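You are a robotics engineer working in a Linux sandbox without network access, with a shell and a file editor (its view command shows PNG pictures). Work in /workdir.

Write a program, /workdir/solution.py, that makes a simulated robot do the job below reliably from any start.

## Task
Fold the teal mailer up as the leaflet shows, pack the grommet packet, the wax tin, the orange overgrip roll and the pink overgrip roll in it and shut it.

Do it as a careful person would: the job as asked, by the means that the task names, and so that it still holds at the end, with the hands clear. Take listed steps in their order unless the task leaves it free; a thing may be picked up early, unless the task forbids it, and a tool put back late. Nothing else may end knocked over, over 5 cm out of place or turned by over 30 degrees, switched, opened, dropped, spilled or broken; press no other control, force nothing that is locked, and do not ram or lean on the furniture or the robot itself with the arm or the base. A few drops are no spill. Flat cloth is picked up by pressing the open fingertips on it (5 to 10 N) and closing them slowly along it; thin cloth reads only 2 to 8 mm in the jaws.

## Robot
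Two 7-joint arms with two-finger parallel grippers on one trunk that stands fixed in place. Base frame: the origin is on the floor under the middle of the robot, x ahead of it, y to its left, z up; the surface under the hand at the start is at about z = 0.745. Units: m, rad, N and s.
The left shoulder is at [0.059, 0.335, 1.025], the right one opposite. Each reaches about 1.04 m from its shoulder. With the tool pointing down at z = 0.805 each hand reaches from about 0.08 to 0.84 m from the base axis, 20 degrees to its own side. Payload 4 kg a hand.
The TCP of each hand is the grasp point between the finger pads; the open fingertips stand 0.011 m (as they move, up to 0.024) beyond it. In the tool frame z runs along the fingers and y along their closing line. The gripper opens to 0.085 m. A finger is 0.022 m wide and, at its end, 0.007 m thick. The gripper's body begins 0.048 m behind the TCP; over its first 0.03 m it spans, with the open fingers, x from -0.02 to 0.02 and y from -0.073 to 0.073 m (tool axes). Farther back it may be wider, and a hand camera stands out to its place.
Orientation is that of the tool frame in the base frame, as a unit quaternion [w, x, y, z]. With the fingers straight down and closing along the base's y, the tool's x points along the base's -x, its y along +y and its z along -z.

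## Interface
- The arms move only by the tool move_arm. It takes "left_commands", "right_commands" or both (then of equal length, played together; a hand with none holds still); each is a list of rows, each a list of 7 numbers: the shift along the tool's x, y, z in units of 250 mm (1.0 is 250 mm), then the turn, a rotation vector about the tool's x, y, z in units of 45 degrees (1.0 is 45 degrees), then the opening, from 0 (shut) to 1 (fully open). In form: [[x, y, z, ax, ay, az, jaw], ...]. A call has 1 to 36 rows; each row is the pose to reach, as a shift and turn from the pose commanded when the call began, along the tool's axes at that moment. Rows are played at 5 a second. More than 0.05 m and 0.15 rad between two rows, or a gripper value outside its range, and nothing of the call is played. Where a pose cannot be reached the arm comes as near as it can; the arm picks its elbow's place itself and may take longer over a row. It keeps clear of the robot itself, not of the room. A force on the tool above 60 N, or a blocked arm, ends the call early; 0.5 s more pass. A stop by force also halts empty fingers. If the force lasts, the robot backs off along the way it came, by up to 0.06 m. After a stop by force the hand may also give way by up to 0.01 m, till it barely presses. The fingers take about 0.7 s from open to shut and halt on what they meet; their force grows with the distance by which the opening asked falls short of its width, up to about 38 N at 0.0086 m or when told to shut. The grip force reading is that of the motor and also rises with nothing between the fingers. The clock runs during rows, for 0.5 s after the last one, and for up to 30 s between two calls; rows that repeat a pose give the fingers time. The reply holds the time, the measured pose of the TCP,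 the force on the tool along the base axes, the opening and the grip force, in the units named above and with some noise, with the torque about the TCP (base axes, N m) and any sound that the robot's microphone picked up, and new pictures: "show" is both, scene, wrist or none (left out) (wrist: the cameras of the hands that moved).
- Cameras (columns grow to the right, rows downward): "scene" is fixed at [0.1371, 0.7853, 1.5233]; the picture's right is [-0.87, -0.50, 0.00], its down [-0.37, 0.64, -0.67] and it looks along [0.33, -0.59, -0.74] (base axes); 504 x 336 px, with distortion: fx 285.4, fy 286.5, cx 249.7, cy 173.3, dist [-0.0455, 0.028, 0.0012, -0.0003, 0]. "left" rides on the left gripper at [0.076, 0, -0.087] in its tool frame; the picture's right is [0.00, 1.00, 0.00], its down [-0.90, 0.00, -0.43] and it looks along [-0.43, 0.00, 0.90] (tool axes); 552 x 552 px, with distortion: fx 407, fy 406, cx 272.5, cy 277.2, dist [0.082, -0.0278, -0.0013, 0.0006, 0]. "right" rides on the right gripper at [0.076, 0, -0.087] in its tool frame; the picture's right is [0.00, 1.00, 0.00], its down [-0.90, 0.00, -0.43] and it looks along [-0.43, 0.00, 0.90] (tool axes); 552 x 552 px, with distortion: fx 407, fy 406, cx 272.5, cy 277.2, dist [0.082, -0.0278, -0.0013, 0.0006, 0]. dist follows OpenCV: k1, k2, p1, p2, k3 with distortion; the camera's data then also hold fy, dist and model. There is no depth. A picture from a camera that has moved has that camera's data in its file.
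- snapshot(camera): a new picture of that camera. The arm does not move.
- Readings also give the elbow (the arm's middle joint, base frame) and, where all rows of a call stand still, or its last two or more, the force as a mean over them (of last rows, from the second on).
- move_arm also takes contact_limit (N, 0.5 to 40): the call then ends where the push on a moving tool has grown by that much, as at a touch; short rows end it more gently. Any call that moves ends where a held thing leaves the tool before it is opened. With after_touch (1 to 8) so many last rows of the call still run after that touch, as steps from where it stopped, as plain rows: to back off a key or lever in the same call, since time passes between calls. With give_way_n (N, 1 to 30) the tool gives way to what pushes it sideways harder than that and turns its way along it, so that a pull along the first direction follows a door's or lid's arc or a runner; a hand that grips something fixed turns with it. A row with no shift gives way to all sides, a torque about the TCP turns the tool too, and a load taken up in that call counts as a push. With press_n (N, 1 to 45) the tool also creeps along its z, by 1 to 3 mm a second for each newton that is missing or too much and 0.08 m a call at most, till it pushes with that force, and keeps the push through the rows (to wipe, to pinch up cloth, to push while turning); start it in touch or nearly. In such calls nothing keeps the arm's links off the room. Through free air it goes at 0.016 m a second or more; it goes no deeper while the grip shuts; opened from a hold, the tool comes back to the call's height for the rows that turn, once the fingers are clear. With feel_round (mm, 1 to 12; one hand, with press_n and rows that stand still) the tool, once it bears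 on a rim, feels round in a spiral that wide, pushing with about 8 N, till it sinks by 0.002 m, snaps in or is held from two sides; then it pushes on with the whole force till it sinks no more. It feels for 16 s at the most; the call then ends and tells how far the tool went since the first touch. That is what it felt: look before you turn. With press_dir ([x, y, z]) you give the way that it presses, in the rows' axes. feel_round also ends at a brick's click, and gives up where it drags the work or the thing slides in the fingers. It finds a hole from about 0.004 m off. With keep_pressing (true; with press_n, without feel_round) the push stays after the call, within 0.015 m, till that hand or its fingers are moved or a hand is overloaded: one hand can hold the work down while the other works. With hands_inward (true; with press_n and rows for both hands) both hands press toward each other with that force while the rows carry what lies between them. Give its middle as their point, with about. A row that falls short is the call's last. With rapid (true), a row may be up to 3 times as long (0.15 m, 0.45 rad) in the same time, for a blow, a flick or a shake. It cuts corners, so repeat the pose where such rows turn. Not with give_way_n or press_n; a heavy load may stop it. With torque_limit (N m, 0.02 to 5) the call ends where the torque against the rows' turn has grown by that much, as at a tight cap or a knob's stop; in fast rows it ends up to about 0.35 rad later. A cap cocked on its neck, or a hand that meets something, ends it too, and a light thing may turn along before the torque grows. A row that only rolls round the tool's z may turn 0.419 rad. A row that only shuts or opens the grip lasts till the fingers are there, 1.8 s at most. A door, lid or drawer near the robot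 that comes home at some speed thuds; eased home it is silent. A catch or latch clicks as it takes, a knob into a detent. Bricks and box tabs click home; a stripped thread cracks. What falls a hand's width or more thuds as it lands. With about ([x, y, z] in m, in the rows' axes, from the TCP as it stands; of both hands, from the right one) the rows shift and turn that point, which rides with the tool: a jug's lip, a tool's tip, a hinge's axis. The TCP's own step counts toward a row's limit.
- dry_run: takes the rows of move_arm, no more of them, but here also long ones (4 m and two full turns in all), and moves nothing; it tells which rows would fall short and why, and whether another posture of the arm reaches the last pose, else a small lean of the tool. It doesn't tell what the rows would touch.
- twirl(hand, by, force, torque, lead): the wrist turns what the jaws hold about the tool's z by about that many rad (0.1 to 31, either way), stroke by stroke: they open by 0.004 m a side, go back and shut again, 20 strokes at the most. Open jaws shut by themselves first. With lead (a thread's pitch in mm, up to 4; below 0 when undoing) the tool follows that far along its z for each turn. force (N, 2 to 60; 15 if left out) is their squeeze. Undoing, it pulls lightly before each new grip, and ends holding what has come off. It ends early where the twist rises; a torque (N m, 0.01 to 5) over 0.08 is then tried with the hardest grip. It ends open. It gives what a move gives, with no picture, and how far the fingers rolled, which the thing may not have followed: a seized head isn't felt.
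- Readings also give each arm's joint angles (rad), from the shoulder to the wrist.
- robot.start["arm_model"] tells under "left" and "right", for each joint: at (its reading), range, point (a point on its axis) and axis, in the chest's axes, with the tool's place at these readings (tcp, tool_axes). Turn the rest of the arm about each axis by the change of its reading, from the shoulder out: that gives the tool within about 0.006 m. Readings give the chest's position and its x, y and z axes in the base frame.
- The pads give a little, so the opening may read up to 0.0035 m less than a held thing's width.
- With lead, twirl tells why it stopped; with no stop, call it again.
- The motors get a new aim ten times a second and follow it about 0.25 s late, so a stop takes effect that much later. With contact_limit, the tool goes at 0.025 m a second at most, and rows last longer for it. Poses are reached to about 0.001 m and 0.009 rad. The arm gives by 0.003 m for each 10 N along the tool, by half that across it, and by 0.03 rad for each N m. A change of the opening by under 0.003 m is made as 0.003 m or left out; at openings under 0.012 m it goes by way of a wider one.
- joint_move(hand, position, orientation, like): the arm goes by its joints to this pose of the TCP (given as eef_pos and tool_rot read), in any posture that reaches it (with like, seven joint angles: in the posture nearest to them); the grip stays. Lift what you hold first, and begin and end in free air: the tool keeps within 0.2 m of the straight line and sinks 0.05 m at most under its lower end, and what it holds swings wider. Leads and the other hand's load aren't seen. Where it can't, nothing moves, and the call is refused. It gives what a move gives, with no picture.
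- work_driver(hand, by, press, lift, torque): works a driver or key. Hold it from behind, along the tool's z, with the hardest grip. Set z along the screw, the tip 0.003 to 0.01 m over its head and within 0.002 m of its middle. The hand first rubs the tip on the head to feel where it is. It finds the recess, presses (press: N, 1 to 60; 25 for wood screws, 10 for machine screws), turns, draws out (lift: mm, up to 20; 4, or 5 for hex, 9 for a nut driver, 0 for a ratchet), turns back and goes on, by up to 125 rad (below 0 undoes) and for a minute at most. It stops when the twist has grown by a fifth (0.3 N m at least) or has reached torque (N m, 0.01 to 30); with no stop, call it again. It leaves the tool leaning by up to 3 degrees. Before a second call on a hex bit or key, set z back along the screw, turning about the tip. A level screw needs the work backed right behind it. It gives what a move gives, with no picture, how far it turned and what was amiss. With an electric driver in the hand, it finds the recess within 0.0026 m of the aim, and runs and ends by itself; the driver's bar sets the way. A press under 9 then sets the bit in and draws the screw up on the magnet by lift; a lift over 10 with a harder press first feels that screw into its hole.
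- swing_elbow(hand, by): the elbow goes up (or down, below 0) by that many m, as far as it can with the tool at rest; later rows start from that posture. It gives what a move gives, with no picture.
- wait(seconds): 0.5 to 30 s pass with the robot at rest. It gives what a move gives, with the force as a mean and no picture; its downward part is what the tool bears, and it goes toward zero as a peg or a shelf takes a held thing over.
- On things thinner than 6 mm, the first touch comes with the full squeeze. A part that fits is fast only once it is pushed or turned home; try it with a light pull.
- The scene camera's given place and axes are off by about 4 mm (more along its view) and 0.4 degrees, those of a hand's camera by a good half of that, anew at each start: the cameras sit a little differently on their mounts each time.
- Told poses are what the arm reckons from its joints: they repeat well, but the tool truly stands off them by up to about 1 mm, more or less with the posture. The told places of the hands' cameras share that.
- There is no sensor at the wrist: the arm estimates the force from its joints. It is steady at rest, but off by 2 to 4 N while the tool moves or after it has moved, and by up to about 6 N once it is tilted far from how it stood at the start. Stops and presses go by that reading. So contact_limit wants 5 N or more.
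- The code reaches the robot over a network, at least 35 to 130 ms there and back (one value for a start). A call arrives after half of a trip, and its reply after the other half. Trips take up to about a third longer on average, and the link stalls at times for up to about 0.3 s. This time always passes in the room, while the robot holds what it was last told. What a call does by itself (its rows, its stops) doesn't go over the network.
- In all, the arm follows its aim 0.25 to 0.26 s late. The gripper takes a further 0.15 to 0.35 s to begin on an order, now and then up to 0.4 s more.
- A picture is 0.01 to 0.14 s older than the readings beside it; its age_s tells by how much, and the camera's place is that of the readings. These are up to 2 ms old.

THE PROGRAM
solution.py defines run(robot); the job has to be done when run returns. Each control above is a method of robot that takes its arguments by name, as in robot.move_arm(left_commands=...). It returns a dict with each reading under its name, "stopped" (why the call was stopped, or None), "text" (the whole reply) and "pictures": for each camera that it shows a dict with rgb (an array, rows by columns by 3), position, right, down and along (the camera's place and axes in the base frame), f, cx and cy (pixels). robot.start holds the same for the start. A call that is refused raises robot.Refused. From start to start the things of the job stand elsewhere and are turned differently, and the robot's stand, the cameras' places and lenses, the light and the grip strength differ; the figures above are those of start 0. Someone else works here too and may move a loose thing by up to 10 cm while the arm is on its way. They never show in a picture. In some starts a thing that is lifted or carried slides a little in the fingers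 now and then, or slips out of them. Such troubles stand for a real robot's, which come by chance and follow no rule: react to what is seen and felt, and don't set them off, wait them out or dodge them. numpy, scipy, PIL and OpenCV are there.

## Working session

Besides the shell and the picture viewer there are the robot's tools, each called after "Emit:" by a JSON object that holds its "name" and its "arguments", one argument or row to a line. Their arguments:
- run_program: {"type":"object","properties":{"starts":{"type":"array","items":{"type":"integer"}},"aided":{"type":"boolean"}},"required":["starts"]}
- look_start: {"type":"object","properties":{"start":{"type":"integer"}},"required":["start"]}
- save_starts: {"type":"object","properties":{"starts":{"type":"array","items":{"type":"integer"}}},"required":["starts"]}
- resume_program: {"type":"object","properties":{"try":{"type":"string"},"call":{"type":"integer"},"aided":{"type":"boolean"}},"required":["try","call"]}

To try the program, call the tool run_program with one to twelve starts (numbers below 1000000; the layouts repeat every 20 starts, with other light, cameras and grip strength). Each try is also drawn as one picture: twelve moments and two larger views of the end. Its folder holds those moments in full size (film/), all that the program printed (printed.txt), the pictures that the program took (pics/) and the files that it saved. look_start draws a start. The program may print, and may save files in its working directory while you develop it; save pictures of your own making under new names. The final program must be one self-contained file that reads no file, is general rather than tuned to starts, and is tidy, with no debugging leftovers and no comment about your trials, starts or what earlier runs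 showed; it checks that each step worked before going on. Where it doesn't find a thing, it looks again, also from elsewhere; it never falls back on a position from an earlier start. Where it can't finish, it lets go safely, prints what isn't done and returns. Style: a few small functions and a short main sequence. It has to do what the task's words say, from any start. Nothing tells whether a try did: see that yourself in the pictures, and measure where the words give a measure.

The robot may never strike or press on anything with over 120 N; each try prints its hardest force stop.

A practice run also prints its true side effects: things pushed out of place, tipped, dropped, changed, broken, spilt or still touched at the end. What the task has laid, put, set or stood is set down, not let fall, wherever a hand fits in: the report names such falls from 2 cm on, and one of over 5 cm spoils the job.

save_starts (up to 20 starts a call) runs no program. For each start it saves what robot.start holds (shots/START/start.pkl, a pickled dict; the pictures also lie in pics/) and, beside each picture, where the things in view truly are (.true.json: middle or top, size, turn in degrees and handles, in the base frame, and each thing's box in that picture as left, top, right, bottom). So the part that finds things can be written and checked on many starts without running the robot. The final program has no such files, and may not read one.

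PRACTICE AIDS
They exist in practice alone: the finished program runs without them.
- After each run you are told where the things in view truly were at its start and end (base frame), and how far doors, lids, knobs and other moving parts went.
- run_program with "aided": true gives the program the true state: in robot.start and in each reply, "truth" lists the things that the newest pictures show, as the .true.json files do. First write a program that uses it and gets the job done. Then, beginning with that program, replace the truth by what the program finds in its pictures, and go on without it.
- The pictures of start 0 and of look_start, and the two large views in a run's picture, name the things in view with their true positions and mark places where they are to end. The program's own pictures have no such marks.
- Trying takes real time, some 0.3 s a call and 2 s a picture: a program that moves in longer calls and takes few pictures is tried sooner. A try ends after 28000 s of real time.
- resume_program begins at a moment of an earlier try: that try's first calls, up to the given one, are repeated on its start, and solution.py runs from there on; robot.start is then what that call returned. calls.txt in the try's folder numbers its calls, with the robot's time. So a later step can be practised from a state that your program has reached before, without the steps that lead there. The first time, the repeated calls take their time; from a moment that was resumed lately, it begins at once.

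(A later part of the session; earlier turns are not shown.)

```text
truly, at the end (base frame, m): teal mailer middle [0.544, 0.165, 0.746], turned -86.0 degrees; teal mailer right wall top middle [0.551, 0.065, 0.809], turned to 92.7 degrees (shut 90.0, open 0.0); teal mailer left wall top middle [0.538, 0.265, 0.809], turned to 91.2 degrees (shut 90.0, open 0.0); teal mailer right lid wing middle [0.55, 0.073, 0.785], turned to 89.0 degrees (shut 90.0, open 0.0); teal mailer left lid wing middle [0.537, 0.257, 0.785], turned to 89.0 degrees (shut 90.0, open 0.0); teal mailer right front ear middle [0.514, 0.063, 0.777], turned to 89.6 degrees (shut 90.0, open 0.0); teal mailer lid middle [0.545, 0.165, 0.809], turned to 89.6 degrees (shut 90.0, open 0.0); teal mailer left front ear middle [0.501, 0.263, 0.777], turned to 89.6 degrees (shut 90.0, open 0.0); teal mailer right outer wall middle [0.551, 0.062, 0.778], turned to 89.6 degrees (shut 90.0, open 0.0); teal mailer right inner wall middle [0.551, 0.069, 0.778], turned to 86.6 degrees (shut 90.0, open 0.0); teal mailer left outer wall middle [0.537, 0.269, 0.778], turned to 89.6 degrees (shut 90.0, open 0.0); teal mailer left inner wall middle [0.538, 0.261, 0.778], turned to 88.1 degrees (shut 90.0, open 0.0); teal mailer tuck flap middle [0.481, 0.161, 0.78], turned to 90.1 degrees (shut 90.0, open 0.0); teal mailer front wall middle [0.478, 0.161, 0.778], turned to 89.3 degrees (shut 90.0, open 0.0); teal mailer back wall middle [0.61, 0.17, 0.778], turned to 91.0 degrees (shut 90.0, open 0.0); mailer leaflet middle [0.852, 0.148, 0.878], turned -97.0 degrees
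truly, parts that move: teal mailer back wall turns from 90 (shut) to 0 (open) degrees: -0 at the start, -0.1 to 95.2 on the way, 91 at the end; teal mailer lid turns from 90 (shut) to 0 (open) degrees: 0 at the start, -2.1 to 89.6 on the way, 89.6 at the end; teal mailer right back ear turns from 90 (shut) to 0 (open) degrees: 0 at the start, -1.2 to 153.3 on the way, 89.6 at the end; teal mailer right lid wing turns from 90 (shut) to 0 (open) degrees: 0 at the start, 0 to 90.7 on the way, 89 at the end; teal mailer right outer wall turns from 90 (shut) to 0 (open) degrees: 0 at the start, 0 to 90.4 on the way, 89.6 at the end; teal mailer left back ear turns from 90 (shut) to 0 (open) degrees: 0 at the start, -1.2 to 156.1 on the way, 90 at the end; teal mailer right wall top turns from 90 (shut) to 0 (open) degrees: 0 at the start, 0 to 99.1 on the way, 92.7 at the end; teal mailer left lid wing turns from 90 (shut) to 0 (open) degrees: 0 at the start, 0 to 90.7 on the way, 89 at the end
The mailer is folded, packed and shut.

start 1231: the program ran to its end; ended at 741 s after 444 calls; force stops 0; side effects: none; picture: runs/074_start1231/film.png
truly, at the start (base frame, m): teal mailer middle [0.457, 0.202, 0.746], turned -92.0 degrees; grommet packet middle [0.446, -0.135, 0.765], turned 1.0 degrees; teal mailer inside top [0.461, 0.201, 0.748], turned -92.0 degrees; wax tin middle [0.529, -0.139, 0.764], turned -3.0 degrees; orange overgrip roll middle [0.441, -0.235, 0.767], turned -3.0 degrees; pink overgrip roll middle [0.525, -0.239, 0.767], turned 17.0 degrees; teal mailer back wall middle [0.555, 0.197, 0.746], turned to -0.0 degrees (shut 90.0, open 0.0); teal mailer left back ear middle [0.559, 0.327, 0.746], turned to 0.0 degrees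 (shut 90.0, open 0.0); teal mailer left outer wall middle [0.462, 0.336, 0.746], turned to 0.0 degrees (shut 90.0, open 0.0); teal mailer right back ear middle [0.548, 0.068, 0.746], turned to 0.0 degrees (shut 90.0, open 0.0); teal mailer front wall middle [0.359, 0.206, 0.746], turned to 0.0 degrees (shut 90.0, open 0.0); teal mailer right outer wall middle [0.451, 0.067, 0.746], turned to 0.0 degrees (shut 90.0, open 0.0); teal mailer lid middle [0.651, 0.193, 0.746], turned to 0.0 degrees (shut 90.0, open 0.0); teal mailer left wall top middle [0.464, 0.371, 0.746], turned to 0.0 degrees (shut 90.0, open 0.0); teal mailer right wall top middle [0.449, 0.032, 0.746], turned to 0.0 degrees (shut 90.0, open 0.0); teal mailer left lid wing middle [0.657, 0.309, 0.746], turned to 0.0 degrees (shut 90.0, open 0.0)
truly, at the end (base frame, m): teal mailer middle [0.543, 0.165, 0.746], turned -86.0 degrees; teal mailer right wall top middle [0.549, 0.065, 0.809], turned to 91.9 degrees (shut 90.0, open 0.0); teal mailer left wall top middle [0.536, 0.265, 0.809], turned to 90.9 degrees (shut 90.0, open 0.0); teal mailer right lid wing middle [0.548, 0.072, 0.785], turned to 89.0 degrees (shut 90.0, open 0.0); teal mailer right front ear middle [0.512, 0.062, 0.777], turned to 89.6 degrees (shut 90.0, open 0.0); teal mailer left lid wing middle [0.536, 0.257, 0.785], turned to 89.0 degrees (shut 90.0, open 0.0); teal mailer lid middle [0.543, 0.165, 0.809], turned to 89.7 degrees (shut 90.0, open 0.0); teal mailer right outer wall middle [0.549, 0.061, 0.778], turned to 89.6 degrees (shut 90.0, open 0.0); teal mailer left front ear middle [0.499, 0.262, 0.777], turned to 89.6 degrees (shut 90.0, open 0.0); teal mailer right inner wall middle [0.549, 0.068, 0.778], turned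 to 87.4 degrees (shut 90.0, open 0.0); teal mailer left outer wall middle [0.536, 0.268, 0.778], turned to 89.6 degrees (shut 90.0, open 0.0); teal mailer left inner wall middle [0.536, 0.261, 0.778], turned to 88.5 degrees (shut 90.0, open 0.0); teal mailer tuck flap middle [0.479, 0.161, 0.78], turned to 89.9 degrees (shut 90.0, open 0.0); teal mailer front wall middle [0.476, 0.16, 0.778], turned to 89.2 degrees (shut 90.0, open 0.0); teal mailer back wall middle [0.608, 0.169, 0.778], turned to 91.1 degrees (shut 90.0, open 0.0); order board middle [0.485, -0.185, 0.749], turned -3.0 degrees
truly, parts that move: teal mailer back wall turns from 90 (shut) to 0 (open) degrees: -0 at the start, -0.1 to 94.1 on the way, 91.1 at the end; teal mailer left back ear turns from 90 (shut) to 0 (open) degrees: 0 at the start, -1.2 to 156.2 on the way, 89.6 at the end; teal mailer left outer wall turns from 90 (shut) to 0 (open) degrees: 0 at the start, 0 to 92.4 on the way, 89.6 at the end; teal mailer right back ear turns from 90 (shut) to 0 (open) degrees: 0 at the start, -1.2 to 153.8 on the way, 89.6 at the end; teal mailer front wall turns from 90 (shut) to 0 (open) degrees: 0 at the start, 0 to 90.5 on the way, 89.2 at the end; teal mailer right outer wall turns from 90 (shut) to 0 (open) degrees: 0 at the start, 0 to 90.4 on the way, 89.6 at the end; teal mailer lid turns from 90 (shut) to 0 (open) degrees: 0 at the start, -2 to 89.7 on the way, 89.7 at the end; teal mailer left wall top turns from 90 (shut) to 0 (open) degrees: 0 at the start, -1.6 to 98.9 on the way, 90.9 at the end
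The mailer is folded, packed and shut.
```

```bash
cd /workdir && ls runs | grep 074 && cmp solution.py final_074.py && wc -l solution.py && ls runs/074_start1000 runs/074_start1000/pics | head -80
```

```text
074_start1000
074_start1021
074_start1042
074_start1063
074_start1084
074_start1105
074_start1126
074_start1147
074_start1168
074_start1189
074_start1210
074_start1231
1257 solution.py
runs/074_start1000:
calls.txt
film
film.png
pics
printed.txt
solution.py

runs/074_start1000/pics:
000_left.json
000_left.png
000_right.json
000_right.png
000_scene.json
000_scene.png
007_left.json
007_left.png
008_right.json
008_right.png
013_left.json
013_left.png
014_right.json
014_right.png
019_left.json
019_left.png
020_right.json
020_right.png
023_scene.json
023_scene.png
024_left.json
024_left.png
025_right.json
025_right.png
048_left.json
048_left.png
049_right.json
049_right.png
052_scene.json
052_scene.png
053_left.json
053_left.png
054_right.json
054_right.png
075_left.json
075_left.png
076_right.json
076_right.png
079_scene.json
079_scene.png
080_left.json
080_left.png
081_right.json
081_right.png
091_left.json
091_left.png
092_right.json
092_right.png
094_scene.json
094_scene.png
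095_left.json
095_left.png
096_right.json
096_right.png
118_left.json
118_left.png
119_right.json
119_right.png
121_scene.json
121_scene.png
122_left.json
122_left.png
123_right.json
123_right.png
141_left.json
141_left.png
142_right.json
142_right.png
144_scene.json
144_scene.png
145_left.json
```

```bash
cd /workdir && cat runs/074_start1000/printed.txt; echo ----; cat runs/074_start1189/printed.txt
```

```text
Setback in 'pack': stopped in row 10 (right hand): the held thing left the tool; the commanded pose is now the measured one.
Setback in 'pack': the fingers missed the wax tin.
Setback in 'pack': the fingers missed the wax tin.
Setback in 'pack': the fingers missed the wax tin.
The mailer is folded, packed and shut.
----
Setback in 'stand_side': stopped in row 7 (left hand): the force on the tool passed its limit at 60 N (the readings are from after the stop); the commanded pose is now the measured one.
Setback in 'pack': the fingers missed the wax tin.
The mailer is folded, packed and shut.
```

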